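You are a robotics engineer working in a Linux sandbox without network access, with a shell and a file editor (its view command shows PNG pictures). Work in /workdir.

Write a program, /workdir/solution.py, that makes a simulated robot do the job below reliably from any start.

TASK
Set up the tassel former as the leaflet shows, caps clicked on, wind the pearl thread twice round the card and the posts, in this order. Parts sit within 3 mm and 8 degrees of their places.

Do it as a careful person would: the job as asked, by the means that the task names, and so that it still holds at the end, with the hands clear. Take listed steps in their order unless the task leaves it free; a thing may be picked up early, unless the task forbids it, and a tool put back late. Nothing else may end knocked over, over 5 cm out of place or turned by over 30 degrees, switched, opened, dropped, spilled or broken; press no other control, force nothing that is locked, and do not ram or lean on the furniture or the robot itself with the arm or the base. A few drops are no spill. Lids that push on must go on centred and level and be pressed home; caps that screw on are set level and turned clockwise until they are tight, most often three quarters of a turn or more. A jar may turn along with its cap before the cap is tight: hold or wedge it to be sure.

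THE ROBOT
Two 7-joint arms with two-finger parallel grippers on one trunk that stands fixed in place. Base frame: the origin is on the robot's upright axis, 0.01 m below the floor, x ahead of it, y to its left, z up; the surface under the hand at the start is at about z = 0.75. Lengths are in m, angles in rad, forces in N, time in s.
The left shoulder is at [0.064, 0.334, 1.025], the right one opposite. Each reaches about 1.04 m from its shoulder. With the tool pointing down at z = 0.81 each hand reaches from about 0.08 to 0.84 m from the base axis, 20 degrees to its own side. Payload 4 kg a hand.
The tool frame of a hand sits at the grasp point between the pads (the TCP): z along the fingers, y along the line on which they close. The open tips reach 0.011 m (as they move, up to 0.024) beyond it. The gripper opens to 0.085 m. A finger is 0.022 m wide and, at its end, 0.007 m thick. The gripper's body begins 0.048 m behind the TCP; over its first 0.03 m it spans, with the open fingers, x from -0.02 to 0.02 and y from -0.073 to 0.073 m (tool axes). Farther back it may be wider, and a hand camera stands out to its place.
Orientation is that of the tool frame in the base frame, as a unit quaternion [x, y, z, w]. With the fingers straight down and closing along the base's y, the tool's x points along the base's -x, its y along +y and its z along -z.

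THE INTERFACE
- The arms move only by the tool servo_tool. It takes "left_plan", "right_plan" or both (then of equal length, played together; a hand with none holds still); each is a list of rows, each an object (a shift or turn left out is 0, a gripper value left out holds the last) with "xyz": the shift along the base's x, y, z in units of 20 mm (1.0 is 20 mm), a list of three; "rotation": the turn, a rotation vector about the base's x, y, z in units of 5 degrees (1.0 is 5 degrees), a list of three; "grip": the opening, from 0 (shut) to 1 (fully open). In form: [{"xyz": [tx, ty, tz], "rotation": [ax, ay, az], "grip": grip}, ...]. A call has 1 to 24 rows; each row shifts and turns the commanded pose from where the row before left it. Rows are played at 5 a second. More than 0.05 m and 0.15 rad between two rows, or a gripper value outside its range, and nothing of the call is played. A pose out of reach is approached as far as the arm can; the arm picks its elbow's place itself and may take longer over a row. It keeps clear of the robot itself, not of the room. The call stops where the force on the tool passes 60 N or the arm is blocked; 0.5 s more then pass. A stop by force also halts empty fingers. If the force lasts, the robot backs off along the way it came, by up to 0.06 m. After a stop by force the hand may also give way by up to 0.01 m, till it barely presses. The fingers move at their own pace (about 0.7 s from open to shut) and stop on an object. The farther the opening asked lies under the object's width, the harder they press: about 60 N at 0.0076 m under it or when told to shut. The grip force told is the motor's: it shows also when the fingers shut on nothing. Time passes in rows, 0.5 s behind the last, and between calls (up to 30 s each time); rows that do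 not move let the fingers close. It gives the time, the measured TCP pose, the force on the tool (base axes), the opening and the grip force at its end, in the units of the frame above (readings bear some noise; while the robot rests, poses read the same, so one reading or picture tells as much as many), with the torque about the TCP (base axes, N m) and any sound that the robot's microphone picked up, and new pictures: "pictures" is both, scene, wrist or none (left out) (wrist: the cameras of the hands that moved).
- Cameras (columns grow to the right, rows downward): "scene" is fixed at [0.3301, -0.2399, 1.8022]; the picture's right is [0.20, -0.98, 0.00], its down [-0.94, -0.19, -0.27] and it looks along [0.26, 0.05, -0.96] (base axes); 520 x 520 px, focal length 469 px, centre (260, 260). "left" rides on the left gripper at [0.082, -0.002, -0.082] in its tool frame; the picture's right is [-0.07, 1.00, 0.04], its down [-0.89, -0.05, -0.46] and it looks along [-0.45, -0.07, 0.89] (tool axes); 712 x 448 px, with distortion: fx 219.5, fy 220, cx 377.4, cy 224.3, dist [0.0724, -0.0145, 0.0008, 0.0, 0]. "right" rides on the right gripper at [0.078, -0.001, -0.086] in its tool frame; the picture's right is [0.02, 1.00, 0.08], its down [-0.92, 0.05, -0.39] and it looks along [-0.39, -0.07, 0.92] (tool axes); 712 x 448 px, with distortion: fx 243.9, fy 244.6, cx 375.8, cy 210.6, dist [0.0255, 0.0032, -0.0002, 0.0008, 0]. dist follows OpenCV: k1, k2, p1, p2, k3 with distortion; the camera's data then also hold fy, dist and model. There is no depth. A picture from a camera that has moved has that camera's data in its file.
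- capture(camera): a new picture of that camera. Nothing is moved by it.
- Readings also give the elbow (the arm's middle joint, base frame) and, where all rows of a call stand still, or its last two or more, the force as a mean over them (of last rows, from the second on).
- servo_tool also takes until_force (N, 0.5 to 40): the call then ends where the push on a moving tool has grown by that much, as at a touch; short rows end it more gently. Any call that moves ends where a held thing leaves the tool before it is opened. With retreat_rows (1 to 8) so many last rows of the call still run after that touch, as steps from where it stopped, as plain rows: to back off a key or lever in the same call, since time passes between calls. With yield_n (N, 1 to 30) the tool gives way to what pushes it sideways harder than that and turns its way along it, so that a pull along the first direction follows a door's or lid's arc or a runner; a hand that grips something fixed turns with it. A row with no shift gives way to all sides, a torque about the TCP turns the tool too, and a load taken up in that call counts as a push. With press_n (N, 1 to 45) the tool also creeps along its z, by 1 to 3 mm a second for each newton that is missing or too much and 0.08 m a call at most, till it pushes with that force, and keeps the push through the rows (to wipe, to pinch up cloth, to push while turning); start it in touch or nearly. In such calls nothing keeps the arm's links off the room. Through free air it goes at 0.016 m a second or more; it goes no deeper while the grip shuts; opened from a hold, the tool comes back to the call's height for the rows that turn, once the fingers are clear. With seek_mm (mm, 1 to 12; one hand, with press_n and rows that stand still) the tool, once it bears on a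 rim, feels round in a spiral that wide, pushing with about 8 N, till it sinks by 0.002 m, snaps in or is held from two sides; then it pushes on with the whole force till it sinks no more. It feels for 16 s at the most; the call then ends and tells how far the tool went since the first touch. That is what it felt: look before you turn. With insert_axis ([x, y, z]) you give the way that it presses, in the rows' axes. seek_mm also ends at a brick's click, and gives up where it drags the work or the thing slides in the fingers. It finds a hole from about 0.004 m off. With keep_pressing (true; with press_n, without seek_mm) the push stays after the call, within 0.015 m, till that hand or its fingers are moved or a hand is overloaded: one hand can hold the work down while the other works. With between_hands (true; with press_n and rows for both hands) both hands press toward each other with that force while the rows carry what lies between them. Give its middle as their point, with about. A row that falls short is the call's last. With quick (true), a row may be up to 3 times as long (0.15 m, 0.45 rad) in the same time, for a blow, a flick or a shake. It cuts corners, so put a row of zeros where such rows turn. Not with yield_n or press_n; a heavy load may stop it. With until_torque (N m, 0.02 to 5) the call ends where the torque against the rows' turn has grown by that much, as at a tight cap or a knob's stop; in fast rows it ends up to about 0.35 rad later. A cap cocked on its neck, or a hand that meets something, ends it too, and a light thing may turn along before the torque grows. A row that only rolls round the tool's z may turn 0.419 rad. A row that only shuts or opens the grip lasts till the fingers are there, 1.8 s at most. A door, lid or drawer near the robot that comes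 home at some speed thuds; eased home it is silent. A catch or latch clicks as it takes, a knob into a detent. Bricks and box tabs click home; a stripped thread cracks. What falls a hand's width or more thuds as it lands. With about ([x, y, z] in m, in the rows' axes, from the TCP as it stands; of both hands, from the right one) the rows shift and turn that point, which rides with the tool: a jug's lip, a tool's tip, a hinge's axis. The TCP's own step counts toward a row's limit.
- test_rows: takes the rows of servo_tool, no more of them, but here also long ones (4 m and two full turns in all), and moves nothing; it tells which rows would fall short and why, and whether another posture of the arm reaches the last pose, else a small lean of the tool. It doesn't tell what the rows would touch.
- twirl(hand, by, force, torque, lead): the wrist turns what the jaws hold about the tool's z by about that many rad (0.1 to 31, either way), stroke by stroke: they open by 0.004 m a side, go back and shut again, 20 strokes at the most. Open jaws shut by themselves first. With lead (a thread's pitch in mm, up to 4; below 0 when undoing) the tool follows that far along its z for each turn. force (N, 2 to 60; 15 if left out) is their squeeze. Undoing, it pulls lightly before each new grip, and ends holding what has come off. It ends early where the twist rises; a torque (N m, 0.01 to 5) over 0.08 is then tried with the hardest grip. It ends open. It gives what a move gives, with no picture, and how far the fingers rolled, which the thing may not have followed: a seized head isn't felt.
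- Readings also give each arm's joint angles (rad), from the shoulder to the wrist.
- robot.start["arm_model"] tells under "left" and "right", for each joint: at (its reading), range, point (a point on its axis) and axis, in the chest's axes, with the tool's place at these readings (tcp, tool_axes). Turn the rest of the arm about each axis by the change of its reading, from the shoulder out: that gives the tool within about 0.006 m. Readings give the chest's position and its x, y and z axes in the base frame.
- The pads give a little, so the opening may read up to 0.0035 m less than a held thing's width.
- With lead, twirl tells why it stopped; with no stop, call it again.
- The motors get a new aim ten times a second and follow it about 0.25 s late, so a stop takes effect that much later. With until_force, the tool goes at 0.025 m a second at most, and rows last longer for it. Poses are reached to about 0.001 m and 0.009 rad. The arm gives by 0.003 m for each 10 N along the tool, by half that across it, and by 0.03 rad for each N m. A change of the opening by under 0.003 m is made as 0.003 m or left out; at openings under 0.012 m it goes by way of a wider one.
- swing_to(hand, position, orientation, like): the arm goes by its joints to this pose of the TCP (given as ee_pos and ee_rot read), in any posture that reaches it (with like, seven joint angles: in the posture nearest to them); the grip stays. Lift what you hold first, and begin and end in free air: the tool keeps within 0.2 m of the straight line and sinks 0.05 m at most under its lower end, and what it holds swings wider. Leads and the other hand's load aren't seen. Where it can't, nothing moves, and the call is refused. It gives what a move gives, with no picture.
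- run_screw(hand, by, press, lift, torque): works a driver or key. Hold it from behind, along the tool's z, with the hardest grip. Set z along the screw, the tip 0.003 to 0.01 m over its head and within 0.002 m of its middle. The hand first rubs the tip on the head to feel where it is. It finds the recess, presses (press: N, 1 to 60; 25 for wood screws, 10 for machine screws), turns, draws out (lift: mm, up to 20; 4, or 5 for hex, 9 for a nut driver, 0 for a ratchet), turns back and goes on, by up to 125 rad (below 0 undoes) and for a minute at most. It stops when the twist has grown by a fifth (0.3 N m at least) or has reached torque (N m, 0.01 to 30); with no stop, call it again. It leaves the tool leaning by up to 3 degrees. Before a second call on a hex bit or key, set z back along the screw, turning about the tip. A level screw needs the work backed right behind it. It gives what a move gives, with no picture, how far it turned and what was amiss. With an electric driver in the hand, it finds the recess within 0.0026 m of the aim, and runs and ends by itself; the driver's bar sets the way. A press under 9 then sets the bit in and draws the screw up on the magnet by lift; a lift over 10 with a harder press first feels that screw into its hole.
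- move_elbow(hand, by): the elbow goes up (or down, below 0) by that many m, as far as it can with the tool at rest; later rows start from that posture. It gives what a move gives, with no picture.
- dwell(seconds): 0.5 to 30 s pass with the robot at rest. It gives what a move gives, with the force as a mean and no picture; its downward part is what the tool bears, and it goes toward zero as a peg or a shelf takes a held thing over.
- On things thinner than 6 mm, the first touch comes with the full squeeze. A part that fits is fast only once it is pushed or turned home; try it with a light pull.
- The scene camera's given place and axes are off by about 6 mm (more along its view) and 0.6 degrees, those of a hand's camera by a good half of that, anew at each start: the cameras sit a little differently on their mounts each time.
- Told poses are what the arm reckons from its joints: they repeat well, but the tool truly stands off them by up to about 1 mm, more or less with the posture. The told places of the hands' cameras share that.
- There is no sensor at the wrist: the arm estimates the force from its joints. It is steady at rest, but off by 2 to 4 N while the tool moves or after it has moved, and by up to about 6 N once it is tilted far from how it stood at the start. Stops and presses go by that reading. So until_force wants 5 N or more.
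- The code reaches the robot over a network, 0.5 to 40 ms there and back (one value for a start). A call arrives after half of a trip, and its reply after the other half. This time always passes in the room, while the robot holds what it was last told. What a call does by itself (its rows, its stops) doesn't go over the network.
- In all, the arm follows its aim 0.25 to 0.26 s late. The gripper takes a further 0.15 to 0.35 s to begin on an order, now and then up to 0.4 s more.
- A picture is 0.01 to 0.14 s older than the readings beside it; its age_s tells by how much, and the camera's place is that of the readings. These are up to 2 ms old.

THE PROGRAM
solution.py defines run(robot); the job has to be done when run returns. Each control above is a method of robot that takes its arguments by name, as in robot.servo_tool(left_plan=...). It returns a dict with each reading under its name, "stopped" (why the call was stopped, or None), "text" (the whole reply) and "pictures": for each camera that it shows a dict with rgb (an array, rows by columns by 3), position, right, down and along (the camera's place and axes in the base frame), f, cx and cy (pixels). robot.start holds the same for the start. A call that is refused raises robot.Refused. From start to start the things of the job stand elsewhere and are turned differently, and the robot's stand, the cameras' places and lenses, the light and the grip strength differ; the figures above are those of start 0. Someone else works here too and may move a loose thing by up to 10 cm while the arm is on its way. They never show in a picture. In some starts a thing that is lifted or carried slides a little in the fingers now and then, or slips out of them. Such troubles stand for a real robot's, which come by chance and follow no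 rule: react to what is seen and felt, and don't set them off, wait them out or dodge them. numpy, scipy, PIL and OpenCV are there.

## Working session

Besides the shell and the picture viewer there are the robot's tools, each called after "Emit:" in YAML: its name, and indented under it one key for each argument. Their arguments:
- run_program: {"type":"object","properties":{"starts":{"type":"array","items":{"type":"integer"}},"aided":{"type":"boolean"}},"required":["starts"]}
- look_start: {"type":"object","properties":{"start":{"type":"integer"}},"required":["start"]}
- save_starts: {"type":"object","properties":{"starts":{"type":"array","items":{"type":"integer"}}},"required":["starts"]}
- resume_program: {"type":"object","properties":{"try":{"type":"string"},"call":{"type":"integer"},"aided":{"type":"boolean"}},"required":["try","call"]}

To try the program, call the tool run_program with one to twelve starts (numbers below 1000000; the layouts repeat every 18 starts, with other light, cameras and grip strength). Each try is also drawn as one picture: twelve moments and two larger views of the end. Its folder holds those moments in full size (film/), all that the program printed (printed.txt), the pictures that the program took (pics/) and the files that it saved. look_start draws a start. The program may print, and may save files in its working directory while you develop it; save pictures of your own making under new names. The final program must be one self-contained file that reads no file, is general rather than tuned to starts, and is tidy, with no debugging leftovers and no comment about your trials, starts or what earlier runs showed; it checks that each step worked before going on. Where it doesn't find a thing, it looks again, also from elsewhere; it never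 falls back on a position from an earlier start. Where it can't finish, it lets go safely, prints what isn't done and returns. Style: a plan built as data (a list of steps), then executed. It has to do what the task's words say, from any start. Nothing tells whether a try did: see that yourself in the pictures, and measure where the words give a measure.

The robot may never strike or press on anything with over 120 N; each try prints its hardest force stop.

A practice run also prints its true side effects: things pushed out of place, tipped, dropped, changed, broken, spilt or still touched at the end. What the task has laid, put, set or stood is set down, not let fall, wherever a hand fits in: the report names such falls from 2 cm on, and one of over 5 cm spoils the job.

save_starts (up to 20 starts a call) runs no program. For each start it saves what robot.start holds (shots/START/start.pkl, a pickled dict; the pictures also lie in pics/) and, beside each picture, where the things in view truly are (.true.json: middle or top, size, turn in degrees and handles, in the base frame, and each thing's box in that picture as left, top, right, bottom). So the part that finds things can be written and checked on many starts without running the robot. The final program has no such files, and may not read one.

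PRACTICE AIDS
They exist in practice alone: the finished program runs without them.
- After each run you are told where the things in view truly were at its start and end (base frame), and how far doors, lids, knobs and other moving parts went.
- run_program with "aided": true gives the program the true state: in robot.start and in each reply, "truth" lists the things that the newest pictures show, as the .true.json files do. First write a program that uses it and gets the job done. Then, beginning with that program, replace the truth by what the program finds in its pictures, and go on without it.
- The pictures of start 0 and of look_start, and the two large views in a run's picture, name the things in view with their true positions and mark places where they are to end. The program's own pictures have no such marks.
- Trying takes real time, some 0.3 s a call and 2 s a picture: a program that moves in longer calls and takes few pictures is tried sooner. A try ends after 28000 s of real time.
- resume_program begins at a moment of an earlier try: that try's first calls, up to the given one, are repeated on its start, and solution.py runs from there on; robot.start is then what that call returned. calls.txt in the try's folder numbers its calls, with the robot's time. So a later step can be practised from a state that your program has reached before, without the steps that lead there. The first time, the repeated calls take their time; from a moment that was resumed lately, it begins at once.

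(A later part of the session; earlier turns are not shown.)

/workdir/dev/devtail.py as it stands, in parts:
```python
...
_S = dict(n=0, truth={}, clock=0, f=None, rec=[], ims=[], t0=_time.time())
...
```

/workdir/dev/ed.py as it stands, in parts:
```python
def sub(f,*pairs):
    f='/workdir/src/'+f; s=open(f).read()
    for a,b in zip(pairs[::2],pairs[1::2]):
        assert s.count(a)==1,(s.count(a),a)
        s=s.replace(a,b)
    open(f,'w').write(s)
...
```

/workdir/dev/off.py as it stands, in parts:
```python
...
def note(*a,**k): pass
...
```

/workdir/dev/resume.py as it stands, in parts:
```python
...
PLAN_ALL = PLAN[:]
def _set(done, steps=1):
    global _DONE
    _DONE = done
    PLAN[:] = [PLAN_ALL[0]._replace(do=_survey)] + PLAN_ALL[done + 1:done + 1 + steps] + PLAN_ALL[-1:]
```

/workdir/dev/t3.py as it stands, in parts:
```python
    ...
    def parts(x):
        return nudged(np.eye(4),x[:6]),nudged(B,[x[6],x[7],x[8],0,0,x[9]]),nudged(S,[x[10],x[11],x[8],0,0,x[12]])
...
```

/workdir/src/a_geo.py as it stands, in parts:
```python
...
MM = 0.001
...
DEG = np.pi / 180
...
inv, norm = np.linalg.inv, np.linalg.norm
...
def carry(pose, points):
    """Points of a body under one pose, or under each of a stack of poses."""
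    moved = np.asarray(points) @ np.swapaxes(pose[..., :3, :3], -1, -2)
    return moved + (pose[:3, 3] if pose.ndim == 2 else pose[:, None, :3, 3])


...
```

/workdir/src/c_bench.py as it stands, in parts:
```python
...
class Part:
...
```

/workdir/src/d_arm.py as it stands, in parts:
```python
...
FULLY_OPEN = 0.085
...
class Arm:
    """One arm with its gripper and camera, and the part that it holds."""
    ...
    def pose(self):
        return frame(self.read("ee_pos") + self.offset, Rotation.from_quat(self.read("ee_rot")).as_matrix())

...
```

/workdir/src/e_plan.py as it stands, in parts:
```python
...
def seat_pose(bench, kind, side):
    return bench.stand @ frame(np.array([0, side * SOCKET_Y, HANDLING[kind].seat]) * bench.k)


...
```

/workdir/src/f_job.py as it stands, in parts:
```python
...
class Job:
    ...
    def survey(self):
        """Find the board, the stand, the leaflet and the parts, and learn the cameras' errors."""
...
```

```bash
cd /workdir/dev && cat ../src/f_job.py
```

```text
# ---------------------------------------------------------------- the job

# Where the board may be looked for from: the camera's place, heading and lean.
OUTLOOKS = [((0.55, -0.17, 1.15), 0, 26), ((0.5, -0.42, 1.15), 0, 30), ((0.55, 0.08, 1.13), 25, 32)]
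# Views of the board, with the camera's place in the board's frame. The first has bare table behind the fingers.
TOUR = {
    "right": [((-0.15, -0.1, 0.29), 0, 38), ((-0.08, 0.14, 0.29), -15, 30), ((-0.03, 0.02, 0.29), 80, 25),
              ((-0.03, -0.28, 0.3), 65, 32), ((-0.06, -0.17, 0.3), 0, 34), ((0, -0.04, 0.28), 0, 28)],
    "left": [((-0.15, 0.17, 0.29), 0, 38), ((-0.03, 0.17, 0.29), -75, 42), ((-0.02, 0.3, 0.3), -10, 36),
             ((-0.02, 0.48, 0.33), 0, 36)],
}
FRONT_VIEWS = [(-0.9, 0.45), (-0.9, -0.45)]
# Sideways tries, in mm, when a part meets the rim of its guide.
FEELERS = [(0, 0), (0, 1.1), (0, -1.1), (1.3, 0), (-1.3, 0), (1.1, 1.3), (-1.1, -1.3), (1.1, -1.3), (-1.1, 1.3),
           (0, 2.3), (0, -2.3), (0, 3.5), (0, -3.5), (2.5, 0), (-2.5, 0)]
# Bearings of the bead from the stand, counted on through the turns. The thread comes from the left and
# behind; it has made two full turns when it runs on in that direction, to the right and a little forward.
WINDING_START, WINDING_END = 90, -90 - 2 * 360


class Job:
    def __init__(self, robot):
        reading = dict(robot.start)
        self.arms = self.right, self.left = Arm(robot, reading, "right"), Arm(robot, reading, "left")
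        self.right.other, self.left.other = self.left, self.right
        self.bench = self.lost_at = self.stuck = None
        self.clicked, self.wound = set(), WINDING_START

    # ------------------------------------------------------------ moving

    @staticmethod
    def rest_pose(arm):
        return frame([0.47, arm.side * 0.44 - 0.02, 0.99], attitude(0, 22))

    def is_parked(self, *arms):
        return all(norm(arm.pose - self.rest_pose(arm)) < 0.05 for arm in arms or self.arms)

    def park(self, *arms):
        for arm in arms or self.arms:
            if not self.is_parked(arm):
                self.travel(arm, self.rest_pose(arm), FULLY_OPEN)

    def travel(self, arm, goal, gap=None, step=0.035):
        """Go up, across and down to the goal, as low and as straight as the things in the way allow."""
        if not arm.part and (arm.twisted or np.isinf(arm.strain(arm.pose[None], 0.06)[0])):
            arm.go(raised(arm.pose, WORK_HEIGHT + 0.25 - arm.pose[2, 3]), 0.02, until_force=20)
            arm.swing(self.rest_pose(arm))
        start, carried = arm.pose, arm.boxes() + arm.boxes(gap)
        if arm.part:
            carried = arm.boxes() + arm.part.shape.placed(arm.hold)
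        obstacles = self.bench.obstacles(arm.part) + arm.other.placed()
        aside = np.cross(Z, (goal - start)[:3, 3])
        levels = self.bench.table + np.arange(0.05, 0.33, 0.015)
        drawbacks = levels + (norm(aside) > 0.15 and not arm.part) * (levels < self.bench.table + 0.15)
        ends = []
        for pose in (start, goal):
            above = np.array([pose] + [raised(pose, max(level - pose[2, 3], 0)) for level in levels])
            ends.append(above[np.isfinite(arm.strain(arm.eased(above[1:]), 0.04)).cumprod().cumsum()])
        routes, ample = [], 0.026 if arm.part and arm.part.kind == "post" else 0.013  # a post may slide down
        for i, detour, nearer in sorted(itertools.product(range(len(levels)), span(0.12, 0.04), (0, 0.12, 0.24)),
                                        key=lambda choice: drawbacks[choice[0]] + 0.8 * abs(choice[1]) + 2 * choice[2]):
            up, over = ends[0][i], ends[1][i]
            middle = (up + over)[:3, 3] / 2 + detour * unit(aside) - nearer * X
            middle[2] = max(middle[2], levels[i])
            via = frame(middle, attitude(*(arm.angles(up) + arm.angles(over)) / 2))
            way = arm.eased(np.array([up] + arm.between(up, via, 0.012) + arm.between(via, over, 0.012)))
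            if np.isfinite(arm.strain(way, 0.06)).all():
                routes.append((min(clearance(way, carried, obstacles).min(),
                                   clearance(way, carried, self.bench.ground()).min() - 0.012), up, via, over))
                if routes[-1][0] > ample:
                    break
        room, up, via, over = max(routes, key=lambda route: round(route[0], 3), default=(0, None, None, None))
        if room < 0.002:
            stash("noway", arm=arm.name, goal=goal, gap=gap)  #DEV
            raise Trouble(f"there is no free way for the {arm.name} hand")
        slow = min(step, 0.02)
        legs = [(up, slow), (up, 1), (via, step), (over, step), (over, 1), (goal, slow)]
        if gap and gap > arm.gap + 0.004 and norm(up - start) > 0.004:
            arm.move([legs.pop(0)])
        arm.move(legs, gap)

    def look_from(self, arm, choices, keep_free=()):
        """A picture from the best of the choices (drawback, camera's place, heading, lean), or None."""
        poses = np.array([arm.aimed(*choice[1:]) for choice in choices])
        room = clearance(poses, arm.boxes(FULLY_OPEN),
                         [*self.bench.obstacles(), *self.bench.ground(), *arm.other.placed(), *keep_free])
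        costs = np.where(room > 0.025, [choice[0] for choice in choices] + arm.strain(poses, -0.05), np.inf)
        if not np.isfinite(costs.min()):
            return None
        self.travel(arm, poses[costs.argmin()], FULLY_OPEN)
        return arm.look()

    def look_round(self, place, height, directions):
        """Pictures of a place from above it, each from a slope (ahead, left) as the nearer arm sees it."""
        arm = self.left if place[1] > 0.1 else self.right
        self.park(arm.other)
        straight, views = bearing(place - arm.shoulder), []
        for ahead, left in directions:
            choices = [(3 * abs(back) + 10 * more + abs(swerve) / 60,
                        place + (height + more) * carry(turn(Z, straight + swerve), [ahead - back, left, 1]),
                        straight + swerve, 15 - 0.7 * np.arctan(ahead - back) / DEG)
                       for back in (-0.4, -0.2, 0, 0.2, 0.4, 0.7) for more in (0, 0.03, 0.06, 0.1, 0.14)
                       for swerve in span(45, 15)]
            views.append(self.look_from(arm, choices))
        if not any(views):
            raise Trouble("the hand cannot get its camera there")
        return [view for view in views if view]

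    def watch(self, arm, descent):
        """Bring the hand's camera to where it sees the stand and the other hand's part from the side."""
        stand, holder, choices = self.bench.stand, arm.other, []
        skin, gripper = carry(holder.pose @ holder.hold, holder.part.shape.skin), holder.placed()
        top = max(skin[:, 2].mean() - stand[2, 3] + 0.025, 0.165)
        for distance, height, lean, turned in lattice(np.arange(0.18, 0.4, 0.03), np.arange(0.17, 0.35, 0.02),
                                                      (50, 56, 62, 68, 74), range(10, 101, 10)):
            direction = bearing(stand[:3, 0]) - arm.side * turned
            heading, eye = np.clip(direction, -50, 50), stand[:3, 3] + carry(turn(Z, direction), [-distance, 0, height])
            top_in_sight = height - distance * np.cos((direction - heading) * DEG) * np.tan((76 - lean) * DEG)
            if top < top_in_sight < top + 0.045 and abs(direction - heading) < 36:
                aslant = abs(wrap(direction - bearing(holder.pose[:3, 1]), 180))
                drawback = aslant / 15 if holder.part.kind == "card" else abs(aslant - 28) / 35
                drawback += 8 * (distance + height) + (lean - 50) / 60 + 0.3 / (0.05 + in_sight(eye, skin, gripper))
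                choices.append((drawback, eye, heading, lean))
        beneath = [box for depth in (descent + 0.01, 0.1) for box in holder.placed(raised(holder.pose, -depth))]
        view = self.look_from(arm, choices, beneath)
        if view is None:
            raise Trouble("there is no place to watch the stand from")
        note("watch", carry(inv(stand) @ arm.pose, arm.eye), arm.angles(arm.pose), in_sight(carry(arm.pose, arm.eye), skin, gripper))  #DEV
        return view

    # ------------------------------------------------------------ looking

    def tour(self, arm, finger_views=None):
        """Pictures of this arm's half of the work; a list given is filled with pictures of the fingers."""
        views = []
        for eye, heading, lean in TOUR[arm.name]:
            view = self.look_from(arm, [(30 * abs(back), carry(self.bench.board, eye) - back * X, heading,
                                         lean + 150 * back) for back in span(0.12, 0.03)])
            if view and finger_views == []:
                arm.grip(0.02)
                finger_views += [copy.copy(view), arm.look()]
            views += [view] if view else []
        return views

    def survey(self):
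        """Find the board, the stand, the leaflet and the parts, and learn the cameras' errors."""
        for arm in (self.left, self.right):
            arm.swing(self.rest_pose(arm))
        for eye, heading, lean in OUTLOOKS:
            self.right.go(self.right.aimed(eye, heading, lean), 0.04)
            outlook = self.right.look()
            bench = self.bench = Bench.discover(outlook)
            if bench:
                break
        else:
            raise Trouble("the board with the stand is not to be seen")
        fingers = []
        views = [outlook] + self.tour(self.right, fingers)
        bench.calibrate(views, fingers, known=False)
        if not bench.find_leaflet(views):
            raise Trouble("the leaflet is not to be seen")
        stash("survey", views)  #DEV
        note("stand", versus("stand", bench.stand), "scale", bench.scale, self.right.camera.mount[:3, 3] / MM)  #DEV
        # The card shows only its edge from up here: its holder counts as filled until it is looked at closely.
        bench.parts.append(Part("card", bench.shapes["card"], raised(bench.holders()[2][0], 32 * bench.k)))
        for kind in ("post", "post", "cap", "cap", "collar", "collar"):
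            part = bench.search(views, kind, bench.board[:3, 3], 0.42, POSTURES[kind][:1])
            note("survey", kind, bench.last[:5], part and versus(kind, part.pose))  #DEV
            bench.parts += [part] if part else []
        self.park(self.right)
        fingers = []
        views = self.tour(self.left, fingers)
        seen_by_left = copy.copy(bench)
        seen_by_left.calibrate(views, fingers, known=True)
        self.left.correct((bench.board - seen_by_left.board)[:3, 3])
        note("offset", self.left.offset / MM)  #DEV
        bead = bench.search(views, "bead", carry(bench.board, [0.1, 0.42, 0]), 0.4, POSTURES["bead"])
        note("survey bead", bench.last[:5], bead and versus("bead", bead.pose))  #DEV
        bench.parts += [bead] if bead else []
        self.park(self.left)

    def hunt(self, kind):
        """Look for a part that is not where it was: near where it went missing, then everywhere."""
        bench, overhead = self.bench, [(-0.35, 0.35), (-0.35, -0.35), (0.05, 0)]

        def looks():
            if self.lost_at is not None:
                place, self.lost_at = np.r_[self.lost_at[:2], bench.table], None
                yield self.look_round(place, 0.31, overhead), place, 0.25
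            for arm in self.arms:
                self.park(arm.other)
                yield self.tour(arm), carry(bench.board, [0, 0.2 * arm.side + 0.1, 0]), 0.5
            place = carry(bench.board, np.array([-40, -OTHER_THINGS - 50, -10]) * bench.k)
            yield self.look_round(place, 0.31, overhead), place, 0.3

        for views, middle, reach in looks():
            stash("hunt " + kind, views, middle=middle, reach=reach)  #DEV
            part = bench.search(views, kind, middle, reach, POSTURES[kind])
            note("hunt", kind, bench.last[:6], part and versus(kind, part.pose))  #DEV
            if part:
                bench.parts.append(part)
                return

    def inspect(self, part):
        """Look closely at how a part lies now."""
        bench = self.bench
        directions = [(-0.4, 0.55), (-0.4, -0.55)] + [(0.5, 0)] * (part.kind in ("cap", "card"))
        for _ in range(3):
            views = self.look_round(part.place, 0.17, directions)
            stash("inspect " + part.kind, views, part)  #DEV
            bench.parts.remove(part)
            bench.prepare(views, part.kind)
            postures = POSTURES[part.kind]
            if part.kind != "cap":
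                postures = [posture for posture in postures[:3] if abs(posture[0][2, 2] - abs(part.pose[2, 2])) < 0.75]
            merit, pose = bench.fit(views, part.shape, part.place, postures or POSTURES[part.kind])
            note("inspect", part.kind, bench.last, versus(part.kind, pose))  #DEV
            if merit < SURE or part.flat:
                other = bench.search(views, part.kind, part.place, 0.14, POSTURES[part.kind])
                note(" search", bench.last[:5], other and versus(part.kind, other.pose))  #DEV
                if other and (other.merit > merit + 0.1 or merit < FOUND):
                    merit, pose = other.merit, other.pose
            show("inspect", views[:2], part.shape, pose)  #DEV
            if not bench.is_found(merit, pose):
                self.lost_at = part.place
                raise Trouble(f"the {part.kind} is not where it was")
            skin, moved = carry(pose, part.shape.skin), norm(pose[:3, 3] - part.place)
            sunk = min(bench.floor(skin).min(), bench.board[2, 3]) - skin[:, 2].min()
            part.merit, part.pose = merit, raised(pose, max(sunk, 0))
            bench.parts.append(part)
            if moved < 0.025:
                break
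        if part.kind == "bead":
            self.wound = self.bead_bearing(part)
        return views

    def register(self, views):
        """Find the stand anew in the first picture, and bring the other pictures in line with it."""
        bench, main = self.bench, views[0]
        mounted = [(part.shape, inv(bench.stand) @ part.pose) for part in bench.parts
                   if part.seat is not None and part.kind == "post"]
        others = [box for part in bench.parts if part.seat is None or part.kind != "post" for box in part.boxes]
        for view in views:
            view.expect("green", others + bench.leaflet)

        def state(x):
            return nudged(bench.stand, [*x[:3], 0, 0, x[3]]), nudged(bench.board, [*x[4:6], x[2], 0, 0, x[6]])

        def sightings(view, pose, stand, board):
            things = [(bench.shapes["stand"], stand), (bench.shapes["board"], board)]
            things += [(shape, stand @ local) for shape, local in mounted]
            return [(view, shape, inv(pose) @ where) for shape, where in things]

        stand, board = state(settle(lambda x: sightings(main, main.pose, *state(x)),
                                    [0.003, 0.003, 0.0001, 0.02, 0.003, 0.003, 0.01], (6, 4, 2.5, 1.5)))
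< truncated lines 258-399 >
..., 3] / MM, arm.read("ft_force"), arm.reading["stopped"])  #DEV
        card.pose = raised(arm.pose, -higher) @ under
        arm.go(raised(arm.pose, 0.02), 0.005, until_force=20)
        arm.grip(gap + 0.006)
        return True

    def make_room(self, card):
        """Move a cap away from a fallen card. Tells whether there was one."""
        near = [cap for cap in self.bench.loose("cap") if norm(cap.place - card.place) < ROOM_FOR_CARD]
        if near:
            grasp = self.fetch("cap", lambda cap: plan_to_spot(self.bench, self.arms, cap) if cap in near else None)
            self.set_down(grasp.arm, grasp.put)
        return bool(near)

    def dislodge(self, part):
        """Get a part that the fingers cannot take to lie better; then look whether the stand went along."""
        bench, means = self.bench, [self.push]
        if part.flat:
            skin = carry(part.pose, part.shape.skin)
            propped = np.abs(skin[:, 2] - bench.board[2, 3]).max() > 0.006
            means = [self.push, self.make_room] if propped else [self.slide, self.make_room, self.push]
            means *= bool(bench.floor(skin).max() > bench.table)
        part.misses += 1
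        if not any(move(part) for move in means):
            raise Trouble(f"the fingers cannot get at the {part.kind}")
        self.register(self.look_round(carry(bench.stand, 0.065 * Z), 0.14, FRONT_VIEWS[::-1]))

    def fetch(self, kind, plan):
        """Take a part by the grasp that plan(part) gives; where that is awkward, first move the part."""
        bench = self.bench
        for _ in range(10):
            if self.stuck:
                (part, views), self.stuck = self.stuck, None
            else:
                if self.lost_at is not None or all(part.misses > 1 and part.merit < SURE for part in bench.loose(kind)):
                    self.hunt(kind)
                if not bench.loose(kind):
                    raise Trouble(f"no loose {kind} is to be seen")
                part = min(bench.loose(kind), key=lambda part: part.misses + (
                    0 if bench.on_stand(part) else getattr(plan(part), "cost", 9)))
                views = self.inspect(part)
            stash("plan " + kind, views, part)  #DEV
            grasp = direct = plan(part)
            if not direct or not (part.laid or part.upright):
                grasp = cheapest(filter(None, [direct, plan_to_spot(bench, self.arms, part)]))
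            if grasp is None:
                self.dislodge(part)
                continue
            note(" plan", grasp is direct, grasp.arm.name, grasp.cost, part.flat or grasp.arm.angles(grasp.pick), grasp.end_lean, grasp.opening / MM, grasp.short)  #DEV
            self.pick(part, grasp, views)
            if grasp is direct:
                return grasp
            self.set_down(grasp.arm, grasp.put)
            part.misses, part.laid = 0, True
        raise Trouble(f"the {kind} does not come to lie as needed")

    def recover(self):
        """After a trouble: put back what is still held, and get both hands up."""
        for arm in self.arms:
            with contextlib.suppress(Trouble):
                if arm.holding and arm.part.kind != "bead":
                    back = arm.origin @ inv(arm.hold)
                    self.travel(arm, raised(back, 0.03))
                    if arm.part.kind in ("post", "card") and arm.origin[2, 2] > 0.9:
                        self.lower(arm, back, FEELERS, 0.018)
            with contextlib.suppress(Trouble):
                if arm.holding:
                    arm.go(raised(arm.pose, self.bench.table - arm.pose[2, 3]), 0.002, until_force=5)
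                    self.release(arm, 0.06)
            with contextlib.suppress(Trouble):
                if arm.part:
                    self.bench.parts.remove(arm.part)
                    self.lost_at, arm.part = arm.pose[:3, 3], None
                if arm.pose[2, 3] < WORK_HEIGHT + 0.12:
                    arm.go(raised(arm.pose, 0.05), 0.015)

    # ------------------------------------------------------------ building

    def seat_goal(self, arm, side):
        """The tool pose at which the held part is in its seat."""
        part = arm.part
        seat, now = seat_pose(self.bench, part.kind, side), arm.pose @ arm.hold
        if part.kind in ROUND:
            level = Rotation.align_vectors(Z, now[:3, 2])[0].as_matrix()
            return frame(seat[:3, 3], level @ now[:3, :3]) @ inv(arm.hold)
        alike = [seat @ turn(axis, 180) for axis in (0 * Z, X, Y, Z)]
        return min(alike, key=lambda pose: norm(pose[:3, :3] - now[:3, :3])) @ inv(arm.hold)

    def line_up(self, arm, side, side_view=None):
        """Hold the part over its seat, by what both cameras see; gives the tool pose at the seat."""
        hover = HANDLING[arm.part.kind].hover * self.bench.k
        for _ in range(4):
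            self.measure_hold(arm, [arm.look(), side_view or arm.other.look()])
            goal, side_view = self.seat_goal(arm, side), None
            over, skin = arm.eased(raised(goal, hover)[None])[0], carry(arm.hold, arm.part.shape.skin)
            if norm(carry(over, skin) - carry(arm.pose, skin), axis=1).max() < 0.003:
                break
            arm.go(over, 0.005)
        return goal

    def lower(self, arm, goal, feelers, entry, short=0):
        """Lower the held part along its guide, feeling for the way in. Tells whether it got there."""
        legs = [(entry - 0.008, 0.002), (short + 0.004, 0.005), (short or -0.003, 0.002)]
        for shift in feelers:
            aim = frame(self.bench.stand[:3, :2] @ shift * MM) @ goal
            arm.go(raised(aim, entry + 0.003), 0.003)
            for force in (6, 10, 15):
                left = arm.pose[2, 3] - goal[2, 3]
                arm.move([(raised(aim, left), 1)] + [(raised(aim, height), step) for height, step in legs
                                                     if height < left], until_force=force)
                left = arm.pose[2, 3] - goal[2, 3]
                note(" lower", shift, force, "left", left / MM, "entry", entry / MM, (arm.pose - aim)[:2, 3] / MM, arm.read("ft_force"))  #DEV
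                if left < short + 0.0045:
                    return True
                if left > entry - 0.005:
                    break
            arm.go(raised(arm.pose, max(entry + 0.007 - left, 0.003)), 0.005)
        return False

    @staticmethod
    def press(arm, top):
        """Press on a cap from above with the shut fingertips, till it is heard to click."""
        axes, lean = arm.pose[:3, :3], arm.angles(arm.pose)[1]
        touch = frame(top - axes @ [-min(0.6 * lean, 7.5) * MM, 0, tip_reach(0)], axes)
        arm.grip(0)
        for depth in (0.018, 0.028, 0.04):
            arm.go(raised(touch, 0.008), 0.008)
            arm.go(raised(touch, -depth), 0.003, until_force=40)
            note(" press", arm.clicked, (arm.pose - touch)[:3, 3] / MM, arm.read("ft_force"), str(arm.reading["stopped"])[:20])  #DEV
            arm.go(raised(arm.pose, depth + 0.008), 0.008)
            if arm.clicked:
                break

    def mount(self, kind, side):
        """Bring a part of this kind to its seat."""
        bench = self.bench
        grasp = self.fetch(kind, lambda part: plan_to_seat(bench, self.arms, part, side))
        arm, hover, entry = grasp.arm, HANDLING[kind].hover * bench.k, HANDLING[kind].entry * bench.k
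        self.travel(arm, raised(grasp.put, hover - grasp.short), step=0.03)
        side_view, arm.clicked = self.watch(arm.other, hover), False
        for feelers in (FEELERS[:1], FEELERS[:5], FEELERS):
            if self.lower(arm, self.line_up(arm, side, side_view), feelers, entry, grasp.short):
                break
            arm.go(raised(self.seat_goal(arm, side), hover), 0.005)
            side_view = None
        else:
            raise Trouble(f"the {kind} does not go into its place")
        arm.part.seat = side
        self.release(arm, max(bench.stand[2, 3] + 0.185 - arm.pose[2, 3], 0.03))
        if kind == "cap" and not arm.clicked:
            self.press(arm, carry(seat_pose(bench, kind, side), 10 * bench.k * Z))
        if kind == "cap" and arm.clicked:
            self.clicked.add(side)

    def is_seated(self, kind, side):
        """Look whether a part of this kind is in the seat; note one that is stuck on the way there."""
        bench = self.bench
        put = [part for part in bench.parts if (part.kind, part.seat) == (kind, side)]
        part = Part(kind, bench.shapes[kind], seat_pose(bench, kind, side))
        bench.parts.append(part)
        try:
            views = self.look_round(part.place, 0.14, FRONT_VIEWS)
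            bench.parts = [other for other in bench.parts if other not in put]
            stash("seated " + kind, views, part, side=side)  #DEV
            self.register(views)
        finally:
            bench.parts.remove(part)
        bench.prepare(views, kind)
        seat, doubt = seat_pose(bench, kind, side), spread(0.8, 0.8, 0.8, 1, 1, 1)
        heights = np.arange(0, HANDLING[kind].entry + 3, 1.5) * bench.k
        poses = np.array([raised(seat, height) for height in heights])
        rough = climb(views, part.shape, poses, doubt, unlikely=0.12 * (heights > 0))
        part.pose = refine(views, part.shape, rough, doubt)
        note(" SEATED", kind, versus(kind, part.pose), (part.pose - seat)[:3, 3] / MM, support(views, part.shape, part.pose[None]))  #DEV
        show("seated", views, part.shape, part.pose)  #DEV
        merit, high = support(views, part.shape, part.pose[None])[0], part.pose[2, 3] - seat[2, 3] > 0.003
        there = merit > 0.25
        if kind == "card":
            there, high = (high and merit > SURE, True) if bench.gap_is_open(views) else (merit > 0.2, False)
            note(" gap", bench.last)  #DEV
        if not there:
            self.lost_at = part.place if put else self.lost_at
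            return False
        bench.parts.append(part)
        if high or kind == "cap" and side not in self.clicked:
            self.stuck = part, views
            return False
        part.pose, part.seat = seat, side
        return True

    # ------------------------------------------------------------ winding

    def bead_bearing(self, bead):
        return self.wound + wrap(bearing(carry(inv(self.bench.stand), bead.place)) - self.wound)

    def bead_is_round(self):
        return any(self.bead_bearing(bead) < WINDING_END + 20 for bead in self.bench.loose("bead"))

    def wind(self):
        """Lead the bead clockwise round the former at the card's height, and lay it down beside it."""
        bench, arm = self.bench, self.right
        if self.bead_is_round():
            return
        grasp = self.fetch("bead", lambda bead: cheapest(grasps(bench, arm, bead, 0, 0)))
        bead, axes = arm.part, attitude(bearing(bench.stand[:3, 0]), 25)
        bearings, places = winding_way(self.wound, min(self.wound - 1, WINDING_END))
        self.travel(arm, frame(carry(bench.stand, places[0]) - axes @ arm.hold[:3, 3], axes), step=0.012)
        if abs(wrap(self.wound)) > 50:  # from behind the former, the gripper hides the stand
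            self.register([arm.look()])
        poses = [frame(place - axes @ arm.hold[:3, 3], axes) for place in carry(bench.stand, places)]
        for start in range(1, len(poses), 12):
            self.wound = bearings[start:start + 12].mean()
            arm.move([(pose, 0.02) for pose in poses[start:start + 12]])
            note(" wind", self.wound, arm.gap / MM, arm.read("ft_force"))  #DEV
        self.wound = bearings[-1]
        for end in (104, 112, 120, 128):
            onward = frame(bench.stand[:3, 3], bench.board[:3, :3]) @ turn(Z, -end)
            spots = carry(onward, lattice([0.092, 0.1, 0.108], [0], [8.6 * bench.k]))
            laid = with_put(bench, bead, grasp._replace(cost=0, end_lean=38), spots, range(-15, 46, 15), 0.05)
            if laid.cost < 1.3:
                break
        note(" lay", end, laid.cost, (inv(bench.stand) @ laid.put)[:3, 3], arm.angles(laid.put))  #DEV
        self.set_down(arm, laid.put)

    def is_wound(self):
        """Look whether the bead lies beyond the second turn, the thread crosses the card and the caps are on."""
        bench = self.bench
        if not self.bead_is_round():
            return False
        self.inspect(bench.loose("bead")[0])
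        views = self.look_round(carry(bench.stand, 0.065 * Z), 0.14, FRONT_VIEWS)
        tops = self.look_round(carry(bench.stand, 0.13 * Z), 0.14, FRONT_VIEWS[:1])
        stash("wound", views + tops)  #DEV
        self.register(views + tops)
        show("wound", views + tops, bench.shapes["stand"], bench.stand, lift=0.05)  #DEV
        caps = []
        for cap in (part for part in bench.parts if part.kind == "cap" and part.seat is not None):
            bench.prepare(tops, "cap", cap)
            pose = climb(tops, cap.shape, cap.pose[None], spread(1, 1, 1, 1, 1, 1))
            caps.append(support(tops, cap.shape, pose[None])[0])
        note(" WOUND", self.bead_bearing(bench.loose("bead")[0]), caps, bench.strands(views), bench.last)  #DEV
        return self.bead_is_round() and bench.strands(views) > 0 and min(caps) > FOUND


class Step(NamedTuple):
    aim: str
    do: Callable
    check: Callable
    arguments: tuple = ()


PLAN = [
    Step("find the things", Job.survey, Job.is_parked),
    Step("right post in its socket", Job.mount, Job.is_seated, ("post", -1)),
    Step("left post in its socket", Job.mount, Job.is_seated, ("post", 1)),
    Step("collar on the right post", Job.mount, Job.is_seated, ("collar", -1)),
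    Step("collar on the left post", Job.mount, Job.is_seated, ("collar", 1)),
    Step("card in the grooves", Job.mount, Job.is_seated, ("card", 0)),
    Step("cap clicked on the right post", Job.mount, Job.is_seated, ("cap", -1)),
    Step("cap clicked on the left post", Job.mount, Job.is_seated, ("cap", 1)),
    Step("thread wound twice round the finished former", Job.wind, Job.is_wound),
    Step("hands clear", Job.park, Job.is_parked),
]
TRIES = 6


def attempt(job, step, action, times=1):
    """Run one of a step's actions; after each trouble, make things safe. Gives its result, or None."""
    for _ in range(times):
        try:
            return action(job, *step.arguments)
        except (Trouble, ValueError) as trouble:
            print(f"{step.aim}: {trouble}")
            job.recover()
    return None


def run(robot):
    job = Job(robot)
    for number, step in enumerate(PLAN):
        note("==", step.aim); stash("step %d" % number)  #DEV
        for _ in range(TRIES):
            attempt(job, step, step.do)
            if attempt(job, step, step.check, times=3):
                break
        else:
            if job.bench:
                attempt(job, PLAN[-1], Job.park)
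            print("Not done:", "; ".join(step.aim for step in PLAN[number:-1]))
            return
    print("The former is set up and the thread is wound twice round it.")
```

```bash
cd /workdir/dev && grep -n "def winding_way" -A32 ../src/e_plan.py; sed -n 255,402p ../src/f_job.py
```

```text
333:def winding_way(start, end):
334-    """Evenly spaced bearings and places, in the stand's frame, on a rounded loop about the former."""
335-    bearings = np.linspace(start, end, 1000)
336-    ahead, left = np.cos(bearings * DEG), np.sin(bearings * DEG)
337-    radius = ((ahead / np.where(ahead > 0, 0.078, 0.04)) ** 4 + (left / 0.105) ** 4) ** -0.25
338-    places = np.c_[radius * ahead, radius * left, np.full(len(radius), 0.108)]
339-    walked = np.r_[0, np.cumsum(norm(np.diff(places, axis=0), axis=1))]
340-    chosen = np.r_[np.searchsorted(walked, np.arange(0, walked[-1], 0.012)), -1]
341-    return bearings[chosen], places[chosen]

        stand, board = state(settle(lambda x: sightings(main, main.pose, *state(x)),
                                    [0.003, 0.003, 0.0001, 0.02, 0.003, 0.003, 0.01], (6, 4, 2.5, 1.5)))
        note(" register", versus("stand", stand), [support([v], bench.shapes["stand"], stand[None])[0] for v in views])  #DEV
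        if support(views, bench.shapes["stand"], stand[None])[0] < FOUND:
            bench.rediscover(views)
            raise Trouble("the stand is not where it was")
        bench.board = board
        bench.put_stand(stand)
        for view in views[1:]:
            shift = settle(lambda x: sightings(view, nudged(view.pose, x), stand, board),
                           spread(1, 1, 1, 0.15, 0.15, 0.15))
            view.told = nudged(view.pose, shift) @ inv(view.camera.mount)

    def measure_hold(self, arm, views):
        """See how the held part sits in the fingers."""
        part = arm.part
        part.pose = arm.pose @ arm.hold
        stash("held " + part.kind, views, part)  #DEV
        self.register(views)
        self.bench.prepare(views, part.kind, part)
        axes = arm.pose[:3, :3]
        grip = arm.pose @ frame((tip_reach(arm.gap) - 0.008) * Z)
        slides = lattice(span(6, 2), [0], span(6, 3), [0], span(12, 2 if part.kind in ("post", "card") else 6), [0])
        if part.kind == "cap":
            slides = slides[slides[:, 4] == 0]
        poses = nudged(grip, slides * spread(1, 1, 1, 1, 1, 1), axes) @ inv(grip) @ part.pose
        doubt = spread(1.2, 0.3, 1.2, 0.3, 1.5, 0.3)
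        unlikely = 0.09 * np.tanh(norm(slides * [1, 1, 1, 0, 0.5, 0], axis=1) / 6)
        part.pose = refine(views, part.shape, climb(views, part.shape, poses, doubt, axes, unlikely), doubt, axes)
        slid = self.bench.slippage(views, part.pose) if part.kind == "post" else 0
        if abs(slid) > 0.0025:
            part.pose = refine(views, part.shape, part.pose @ frame(slid * Z), doubt / 2, axes)
        note(" held", (inv(arm.pose) @ part.pose - arm.hold)[:3, 3] / MM, Rotation.from_matrix((inv(arm.pose) @ part.pose @ inv(arm.hold))[:3, :3]).as_rotvec() / DEG, versus(part.kind, part.pose), [support([view], part.shape, part.pose[None])[0] for view in views])  #DEV
        show("held", views, part.shape, part.pose)  #DEV
        arm.hold = inv(arm.pose) @ part.pose

    # ------------------------------------------------------------ taking and setting down

    def reach(self, part, grasp, views):
        """Bring the open fingers round the part, after a last look at it from just above."""
        arm = grasp.arm
        self.travel(arm, raised(grasp.pick, 0.04), grasp.opening)
        close = arm.look()
        self.bench.prepare([close], part.kind, part)
        hold = inv(grasp.pick) @ part.pose
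        level = spread(0.7, 0.7, 0.01, 0.01, 0.01, 0.01 if part.kind in ROUND else 1)
        part.pose = refine([close] + views[-1:], part.shape, part.pose, level)
        note(" over", versus(part.kind, part.pose), support([close], part.shape, part.pose[None]))  #DEV
        show("over", [close], part.shape, part.pose)  #DEV
        if support([close], part.shape, part.pose[None])[0] < -0.15:
            raise Trouble(f"the {part.kind} is no longer under the hand")
        goal = part.pose @ inv(hold)
        if arm.go(goal, 0.005, until_force=7):
            if arm.pose[2, 3] - goal[2, 3] > 0.002:
                raise Trouble(f"the fingers met something on their way to the {part.kind}")
            arm.go(raised(arm.pose, 0.0007))

    def touch(self, arm, pose, beyond, gap=None):
        """Lower the fingertips gently to the pose and a little beyond; gives how far over it they came to rest."""
        self.travel(arm, raised(pose, 0.035), gap)
        arm.move([(raised(pose, 0.005), 0.005), (raised(pose, -beyond), 0.001)], until_force=7)
        note(" touch", (arm.pose - pose)[:3, 3] / MM, arm.read("ft_force"))  #DEV
        if arm.pose[2, 3] > pose[2, 3] + 0.006:
            raise Trouble("the fingers met something on their way down")
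        return arm.pose[2, 3] - pose[2, 3]

    def scoop(self, card, grasp):
        """Lift the overhanging end of a lying card on one finger, till the card is in line with the pads."""
        arm, way = grasp.arm, scoop_way(self.bench, card.pose, grasp.pick)
        higher = self.touch(arm, way[0], 0.008, grasp.opening) + 0.0007
        arm.move([(raised(pose, higher), 0.004) for pose in way])
        card.pose = arm.pose @ inv(grasp.pick) @ card.pose

    def pick(self, part, grasp, views):
        """Take the part and lift it a little."""
        arm = grasp.arm
        part.misses += 1
        self.park(arm.other)
        if part.flat:
            self.scoop(part, grasp)
        else:
            self.reach(part, grasp, views)
        arm.grip(grasp.width - 0.004)
        note(" gap", arm.gap / MM, grasp.width / MM)  #DEV
        if not max(0.4 * grasp.width, grasp.width - 0.003) < arm.gap < grasp.width + 0.0022:
            arm.grip(grasp.opening)
            raise Trouble(f"the fingers did not get the {part.kind} properly")
        arm.part, arm.width, arm.origin, arm.hold = part, grasp.width, part.pose, inv(arm.pose) @ part.pose
        arm.hold[1, 3] = 0
        arm.go(raised(arm.pose, 0.03), 0.01)

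    @staticmethod
    def release(arm, rise):
        part, arm.part = arm.part, None
        part.pose = arm.pose @ arm.hold
        arm.grip(max(arm.gap + 0.007, 0.012))
        arm.move([(raised(arm.pose, 0.02), 0.008), (raised(arm.pose, rise), 0.02)])

    def set_down(self, arm, put):
        self.travel(arm, raised(put, 0.03), step=0.012 if arm.part.kind == "bead" else 0.03)
        arm.move([(raised(put, 0.006), 0.005), (raised(put, -0.003), 0.0015)], until_force=5)
        self.release(arm, 0.06)

    def push(self, part):
        """Push a part to a better place. Tells whether there was a way."""
        found = plan_push(self.bench, self.arms, part)
        if not found:
            return False
        arm, start, shift, lead = found
        note(" push", arm.name, carry(inv(self.bench.board) @ start, [-0.008, 0, tip_reach(0)]) / self.bench.k, arm.angles(start)[:2], shift / MM, lead / MM)  #DEV
        self.park(arm.other)
        arm.grip(0)
        tips = carry(start, lattice(span(0.008, 0.008), span(0.005, 0.005), [tip_reach(0)]))
        if part.flat and tips[:, 2].min() < self.bench.floor(tips).max() + 0.003:
            start = raised(start, self.touch(arm, start, 0.005) + 0.0003)
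            arm.go(start)
        elif self.touch(arm, start, 0) > 0.003:
            raise Trouble(f"the fingers met something beside the {part.kind}")
        arm.go(frame(shift) @ start, 0.01, until_force=7 if part.flat else 10)
        note(" pushed", (arm.pose - start)[:3, 3] / MM, arm.read("ft_force"))  #DEV
        part.pose = frame(unit(shift) * max(norm((arm.pose - start)[:3, 3]) - lead, 0)) @ part.pose
        arm.move([(frame(-0.003 * unit(shift)) @ raised(arm.pose, 0.003), 0.01), (raised(arm.pose, 0.035), 0.01)],
                 until_force=20)
        return True

    def slide(self, card):
        """Slide a card toward the board's edge with the fingertips. Tells whether there was a way."""
        found = plan_slide(self.bench, self.arms, card)
        if not found:
            return False
        arm, gap, pressed, way = found
        note(" slide", arm.name, gap, pressed, (inv(self.bench.board) @ way)[[0, len(way) // 2, -1], :3, 3] / self.bench.k, arm.angles(way[[0, len(way) // 2, -1]])[:, :2], len(way))  #DEV
        self.park(arm.other)
        higher, under = self.touch(arm, way[0], 0.008, gap) + 0.0003, inv(way[0]) @ card.pose
        if pressed:
            for pose in way:
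                onward = (pose - arm.pose)[:3, 3]
                arm.go(raised(pose, -onward[2]), 0.003, press_n=9, insert_axis=[0, 0, -1])
                note(" slid", (arm.pose - pose)[:3, 3] / MM, arm.read("ft_force"))  #DEV
                if arm.read("ft_force")[:2] @ unit(onward[:2]) < -7:
                    break
        else:
            arm.move([(raised(pose, higher), 0.005) for pose in way], until_force=6)
            note(" led", (arm.pose - way[-1])[:3, 3] / MM, arm.read("ft_force"), arm.reading["stopped"])  #DEV
        card.pose = raised(arm.pose, -higher) @ under
        arm.go(raised(arm.pose, 0.02), 0.005, until_force=20)
        arm.grip(gap + 0.006)
```

```bash
cd /workdir/dev && cat resume.py; echo ------; cat stress.py; echo ------; ls -t /tmp/s*.py | head -3; cat $(ls -t /tmp/s*.py | head -1); echo -----; cat build.py; cat multidrop.py
```

```text
_MODEL = {'left': {'point': [[0.06, 0.33, -0.1284], [0.0604, 0.3354, 0.0]]}, 'right': {'point': [[0.06, -0.33, -0.1284], [0.0565, -0.3341, 0.0]]}}
def _recinit(s, robot):
    s.r = robot; s.Refused = robot.Refused
    st = dict(robot.dwell(seconds=0.5)); st.setdefault('arm_model', _MODEL)
    st['pictures'] = {c: robot.capture(camera=c)['pictures'][c] for c in ('left', 'right')}
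    st.setdefault('chest position', [0, 0, 1.0247]); st.setdefault('chest axes', np.eye(3).tolist())
    s.start = s.keep('start', {}, st)
_Rec.__init__ = _recinit
def _survey(job):
    job.survey(); b = job.bench
    for step in PLAN_ALL[1:_DONE + 1]:
        kind, side = step.arguments; seat = seat_pose(b, kind, side)
        b.parts = [p for p in b.parts if not (p.kind == kind and p.seat is None and (kind == 'card' or norm((p.place - seat[:3, 3])[:2]) < 0.03))]
        p = Part(kind, b.shapes[kind], seat); p.seat = side; b.parts.append(p)
        if kind == 'cap': job.clicked.add(side)
    for kind in ('post', 'collar'):
        if sum(p.kind == kind and p.seat is not None for p in b.parts) == 2: b.parts = [p for p in b.parts if p not in b.loose(kind)]
    kind = PLAN_ALL[_DONE + 1].arguments[0]
    b.parts = [p for p in b.parts if p not in b.loose(kind)]; job.lost_at = b.stand[:3, 3]
PLAN_ALL = PLAN[:]
def _set(done, steps=1):
    global _DONE
    _DONE = done
    PLAN[:] = [PLAN_ALL[0]._replace(do=_survey)] + PLAN_ALL[done + 1:done + 1 + steps] + PLAN_ALL[-1:]
------

_call = Arm.call
_KINDS = dict(post=1, collar=1, cap=1, bead=0.6, card=0)
def _call2(arm, control, **kw):
    rows, part = kw.get(arm.name + '_plan'), arm.part
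    if rows and part and 'until_force' not in kw and 'xyz' in rows[0] and arm.holding:
        b = _S['job'].bench; rng = _S.setdefault('rng', np.random.default_rng(int(1e7 * b.scale)))
        key = (part.kind, sum(p.kind == part.kind and p.seat is not None for p in b.parts), part.kind == 'bead' and arm.name)
        total = 1.4 if key[2] == 'right' else dict(post=0.05).get(part.kind, 0.13) + norm((part.place - b.stand[:3, 3])[:2])
        left = _S.setdefault('left', {})
        left.setdefault(key, rng.uniform(0.03, total) if rng.random() < _KINDS[part.kind] else np.inf)
        for i, row in enumerate(rows):
            left[key] -= norm(row['xyz']) * 0.02
            if left[key] < 0:
                left[key] = np.inf
                _call(arm, control, **{arm.name + '_plan': rows[:i] + [dict(r, grip=min(1, (arm.width + 0.012) / FULLY_OPEN)) for r in rows[i:i + 3]]})
                _call(arm, control, **{arm.name + '_plan': [{'grip': min(1, (arm.width + 0.02) / FULLY_OPEN)}]})
                note('TEST: fingers opened on purpose', part.kind, carry(inv(b.stand), arm.pose[:3, 3]) / MM)
                return _call(arm, control, **{arm.name + '_plan': [{'grip': max(arm.width - 0.005, 0) / FULLY_OPEN}]})
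    return _call(arm, control, **kw)
Arm.call = _call2
def print(*a):
    note('!!', *a)
    if 'slipped' not in str(a): _bi.print(*a)
------
/tmp/s1.py
/tmp/s6.py
_set(1)
-----
import sys,glob
s=''.join(open(f).read() for f in sorted(glob.glob('/workdir/src/[a-z]_*.py')))
if 'final' in sys.argv: s=''.join(l for l in s.splitlines(True) if '#DEV' not in l)
else:
    s+=open('/workdir/dev/devtail.py').read()
    for f in sys.argv[1:]: s+=open(f).read()
compile(s,'solution','exec'); open('/workdir/solution.py','w').write(s)

PLAN[:] = PLAN[:6] + PLAN[-1:]
TRIES = 8
_watch = Job.watch
def _watch2(job, arm, descent):
    h = arm.other
    if h.part.kind == 'card' and _S.setdefault('drops', 0) < 2:
        _S['drops'] += 1; _S['slides'] = 0
        rng = np.random.default_rng(int(1e6 * job.bench.scale) + _S['drops'])
        way = rng.uniform(40, 100) if _S['drops'] == 1 else rng.uniform(130, 260); up = min(way, 125)
        goal = carry(job.bench.board, np.array([-3, -168 + way - up, 40 + up]) * job.bench.k) + rng.normal(0, 0.002, 3)
        card = h.pose @ h.hold
        yaw = wrap(bearing(job.bench.board[:3, 0]) - bearing(card[:3, 0]), 180) * (1 - (way - up) / 168)
        with contextlib.suppress(Trouble): job.travel(h, frame(goal) @ turn(Z, yaw) @ frame(-card[:3, 3]) @ h.pose)
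        print('TEST: fingers opened on purpose at way', round(way)); h.grip(h.width + 0.03)
        h.grip(0); h.go(raised(h.pose, 0.005))
    return _watch(job, arm, descent)
Job.watch = _watch2
_slide = Job.slide
def _slide2(job, card):
    _S['slides'] = _S.get('slides', 0) + 1
    if _S['slides'] > 9: raise RuntimeError('enough')
    return _slide(job, card)
Job.slide = _slide2

_dislodge = Job.dislodge
def _dislodge2(job, part):
    _S['dis'] = _S.get('dis', 0) + 1
    if _S['dis'] > 20: raise RuntimeError('enough')
    return _dislodge(job, part)
Job.dislodge = _dislodge2
```

```bash
cd /workdir/dev && cp -r ../src ../src_042 && cat ed.py && cat > e43.py <<'E'
from ed import *
sub('e_plan.py', '''    """Evenly spaced bearings and places, in the stand's frame, on a rounded loop about the former."""
    bearings = np.linspace(start, end, 1000)
    ahead, left = np.cos(bearings * DEG), np.sin(bearings * DEG)
    radius = ((ahead / np.where(ahead > 0, 0.078, 0.04)) ** 4 + (left / 0.105) ** 4) ** -0.25
''', '''    """Evenly spaced bearings and places, in the stand's frame, on a rounded loop about the former.

    A thread that already lies slack about the former is first drawn back and outward, from under the collars.
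    """
    slack = start < -30
    back = start + 50 * slack
    bearings = np.r_[np.linspace(start, back, 50), np.linspace(back, end, 1000)]
    ahead, left = np.cos(bearings * DEG), np.sin(bearings * DEG)
    front = 0.04 + slack * np.interp(bearings, [start - 90, start], [0, 0.038])
    radius = ((ahead / np.where(ahead > 0, 0.078, front)) ** 4 + (left / 0.105) ** 4) ** -0.25
''')
E
python3 e43.py; cat > beaddrop.py <<'E'

_call = Arm.call
def _call2(arm, control, **kw):
    rows, part = kw.get(arm.name + '_plan'), arm.part
    if rows and part and part.kind == 'bead' and arm.name == 'right' and 'until_force' not in kw and 'xyz' in rows[0] and arm.holding:
        b = _S['job'].bench; rng = _S.setdefault('rng', np.random.default_rng(int(1e7 * b.scale)))
        left = _S.setdefault('left', [rng.uniform(0.3, 0.8), rng.uniform(0.55, 1.0), np.inf])
        for i, row in enumerate(rows):
            left[0] -= norm(row['xyz']) * 0.02
            if left[0] < 0:
                left.pop(0)
                _call(arm, control, **{arm.name + '_plan': rows[:i] + [dict(r, grip=min(1, (arm.width + 0.012) / FULLY_OPEN)) for r in rows[i:i + 3]]})
                _call(arm, control, **{arm.name + '_plan': [{'grip': min(1, (arm.width + 0.02) / FULLY_OPEN)}]})
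                note('TEST: fingers opened on purpose', part.kind, carry(inv(b.stand), arm.pose[:3, 3]) / MM)
                return _call(arm, control, **{arm.name + '_plan': [{'grip': max(arm.width - 0.005, 0) / FULLY_OPEN}]})
    return _call(arm, control, **kw)
Arm.call = _call2
def print(*a):
    note('!!', *a)
    if 'slipped' not in str(a): _bi.print(*a)
E
cat > /tmp/s7.py <<'E'

def _survey(job):
    job.survey(); b = job.bench
    b.parts = []
    for step in PLAN_ALL[1:8]:
        kind, side = step.arguments; seat = seat_pose(b, kind, side)
        p = Part(kind, b.shapes[kind], seat); p.seat = side; b.parts.append(p)
        if kind == 'cap': job.clicked.add(side)
    job.wound = -290; job.lost_at = carry(b.stand, [0.03, 0.1, 0])
_set(7)
E
python3 build.py resume.py /tmp/s7.py; sed -n 565,580p ../runs/041_start223/calls.txt | cut -c1-160; grep -n "slip\|left the" ../runs/041_start223/calls.txt | tail -3 | cut -c1-200; wc -l ../runs/041_start223/calls.txt
```

```text
def sub(f,*pairs):
    f='/workdir/src/'+f; s=open(f).read()
    for a,b in zip(pairs[::2],pairs[1::2]):
        assert s.count(a)==1,(s.count(a),a)
        s=s.replace(a,b)
    open(f,'w').write(s)
def between(f,a,b,new):
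    f='/workdir/src/'+f; s=open(f).read(); assert s.count(a)==1,(s.count(a),a); i=s.index(a); j=s.index(b,i+1) if b else len(s)
    open(f,'w').write(s[:i]+new+s[j:])
565 1390.2 s servo_tool
566 1393.3 s servo_tool
567 1394.6 s servo_tool
568 1395.8 s servo_tool
569 1396.9 s servo_tool
570 1397.6 s servo_tool
571 1400.0 s servo_tool
572 1400.0 s capture
573 1403.0 s servo_tool
574 1403.0 s capture
575 1405.9 s servo_tool
576 1405.9 s capture
577 1411.3 s servo_tool
578 1411.3 s capture
579 1415.3 s servo_tool
580 1415.3 s capture
610 ../runs/041_start223/calls.txt
```

Emit:
resume_program:
  try: "041_start223"
  call: 571
  aided: true

```text
start 223: the program ran to its end; ended at 1605 s after 57 calls; force stops 0; side effects: none; picture: runs/042_start223/film.png
truly, at the start (base frame, m): grooved post middle [0.729, -0.201, 0.811], turned 89.0 degrees; post collar middle [0.571, -0.165, 0.761], turned -65.0 degrees; grooved post middle [0.735, -0.234, 0.811], turned 100.0 degrees; post collar middle [0.58, 0.187, 0.751], turned -98.0 degrees; laminate former card middle [0.661, -0.231, 0.792], turned -91.0 degrees; red post cap middle [0.728, -0.391, 0.754], turned -98.0 degrees; red post cap middle [0.643, -0.355, 0.754], turned -3.0 degrees; pearl thread middle [0.779, 0.29, 0.749]; card top [0.666, -0.064, 0.828], turned 95.0 degrees; winding stand middle [0.669, -0.092, 0.772], turned -85.0 degrees; pink kurti middle [0.727, -0.631, 0.777], its own corners (two of the hem, then the upper outer ends) [[0.717, -0.552, 0.747], [0.73, -0.623, 0.747], [0.632, -0.686, 0.747], [0.8, -0.571, 0.747]], the middle of its top edge [0.71, -0.716, 0.751], 20% lying open; maroon winding board middle [0.666, -0.074, 0.759], turned -91.0 degrees; teal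 end bead middle [0.601, 0.337, 0.755], turned 128.0 degrees
truly, at the end (base frame, m): grooved post middle [0.671, -0.119, 0.826], turned 95.0 degrees; post collar middle [0.667, -0.064, 0.794], turned -85.0 degrees; grooved post middle [0.667, -0.064, 0.826], turned 95.0 degrees; post collar middle [0.672, -0.119, 0.794], turned -85.0 degrees; laminate former card middle [0.669, -0.091, 0.837], turned -85.0 degrees; red post cap middle [0.667, -0.064, 0.884], turned -107.0 degrees; red post cap middle [0.671, -0.119, 0.884], turned 152.0 degrees; pearl thread middle [0.774, 0.16, 0.76]; card top [0.666, -0.064, 0.828], turned 95.0 degrees; teal end bead middle [0.667, 0.009, 0.763], turned 76.0 degrees; winding stand middle [0.669, -0.092, 0.772], turned -85.0 degrees; maroon winding board middle [0.666, -0.074, 0.759], turned -91.0 degrees
find the things: the board with the stand is not to be seen
find the things: the board with the stand is not to be seen
find the things: the board with the stand is not to be seen
find the things: the board with the stand is not to be seen
find the things: the board with the stand is not to be seen
find the things: the board with the stand is not to be seen
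Not done: find the things; thread wound twice round the finished former
```

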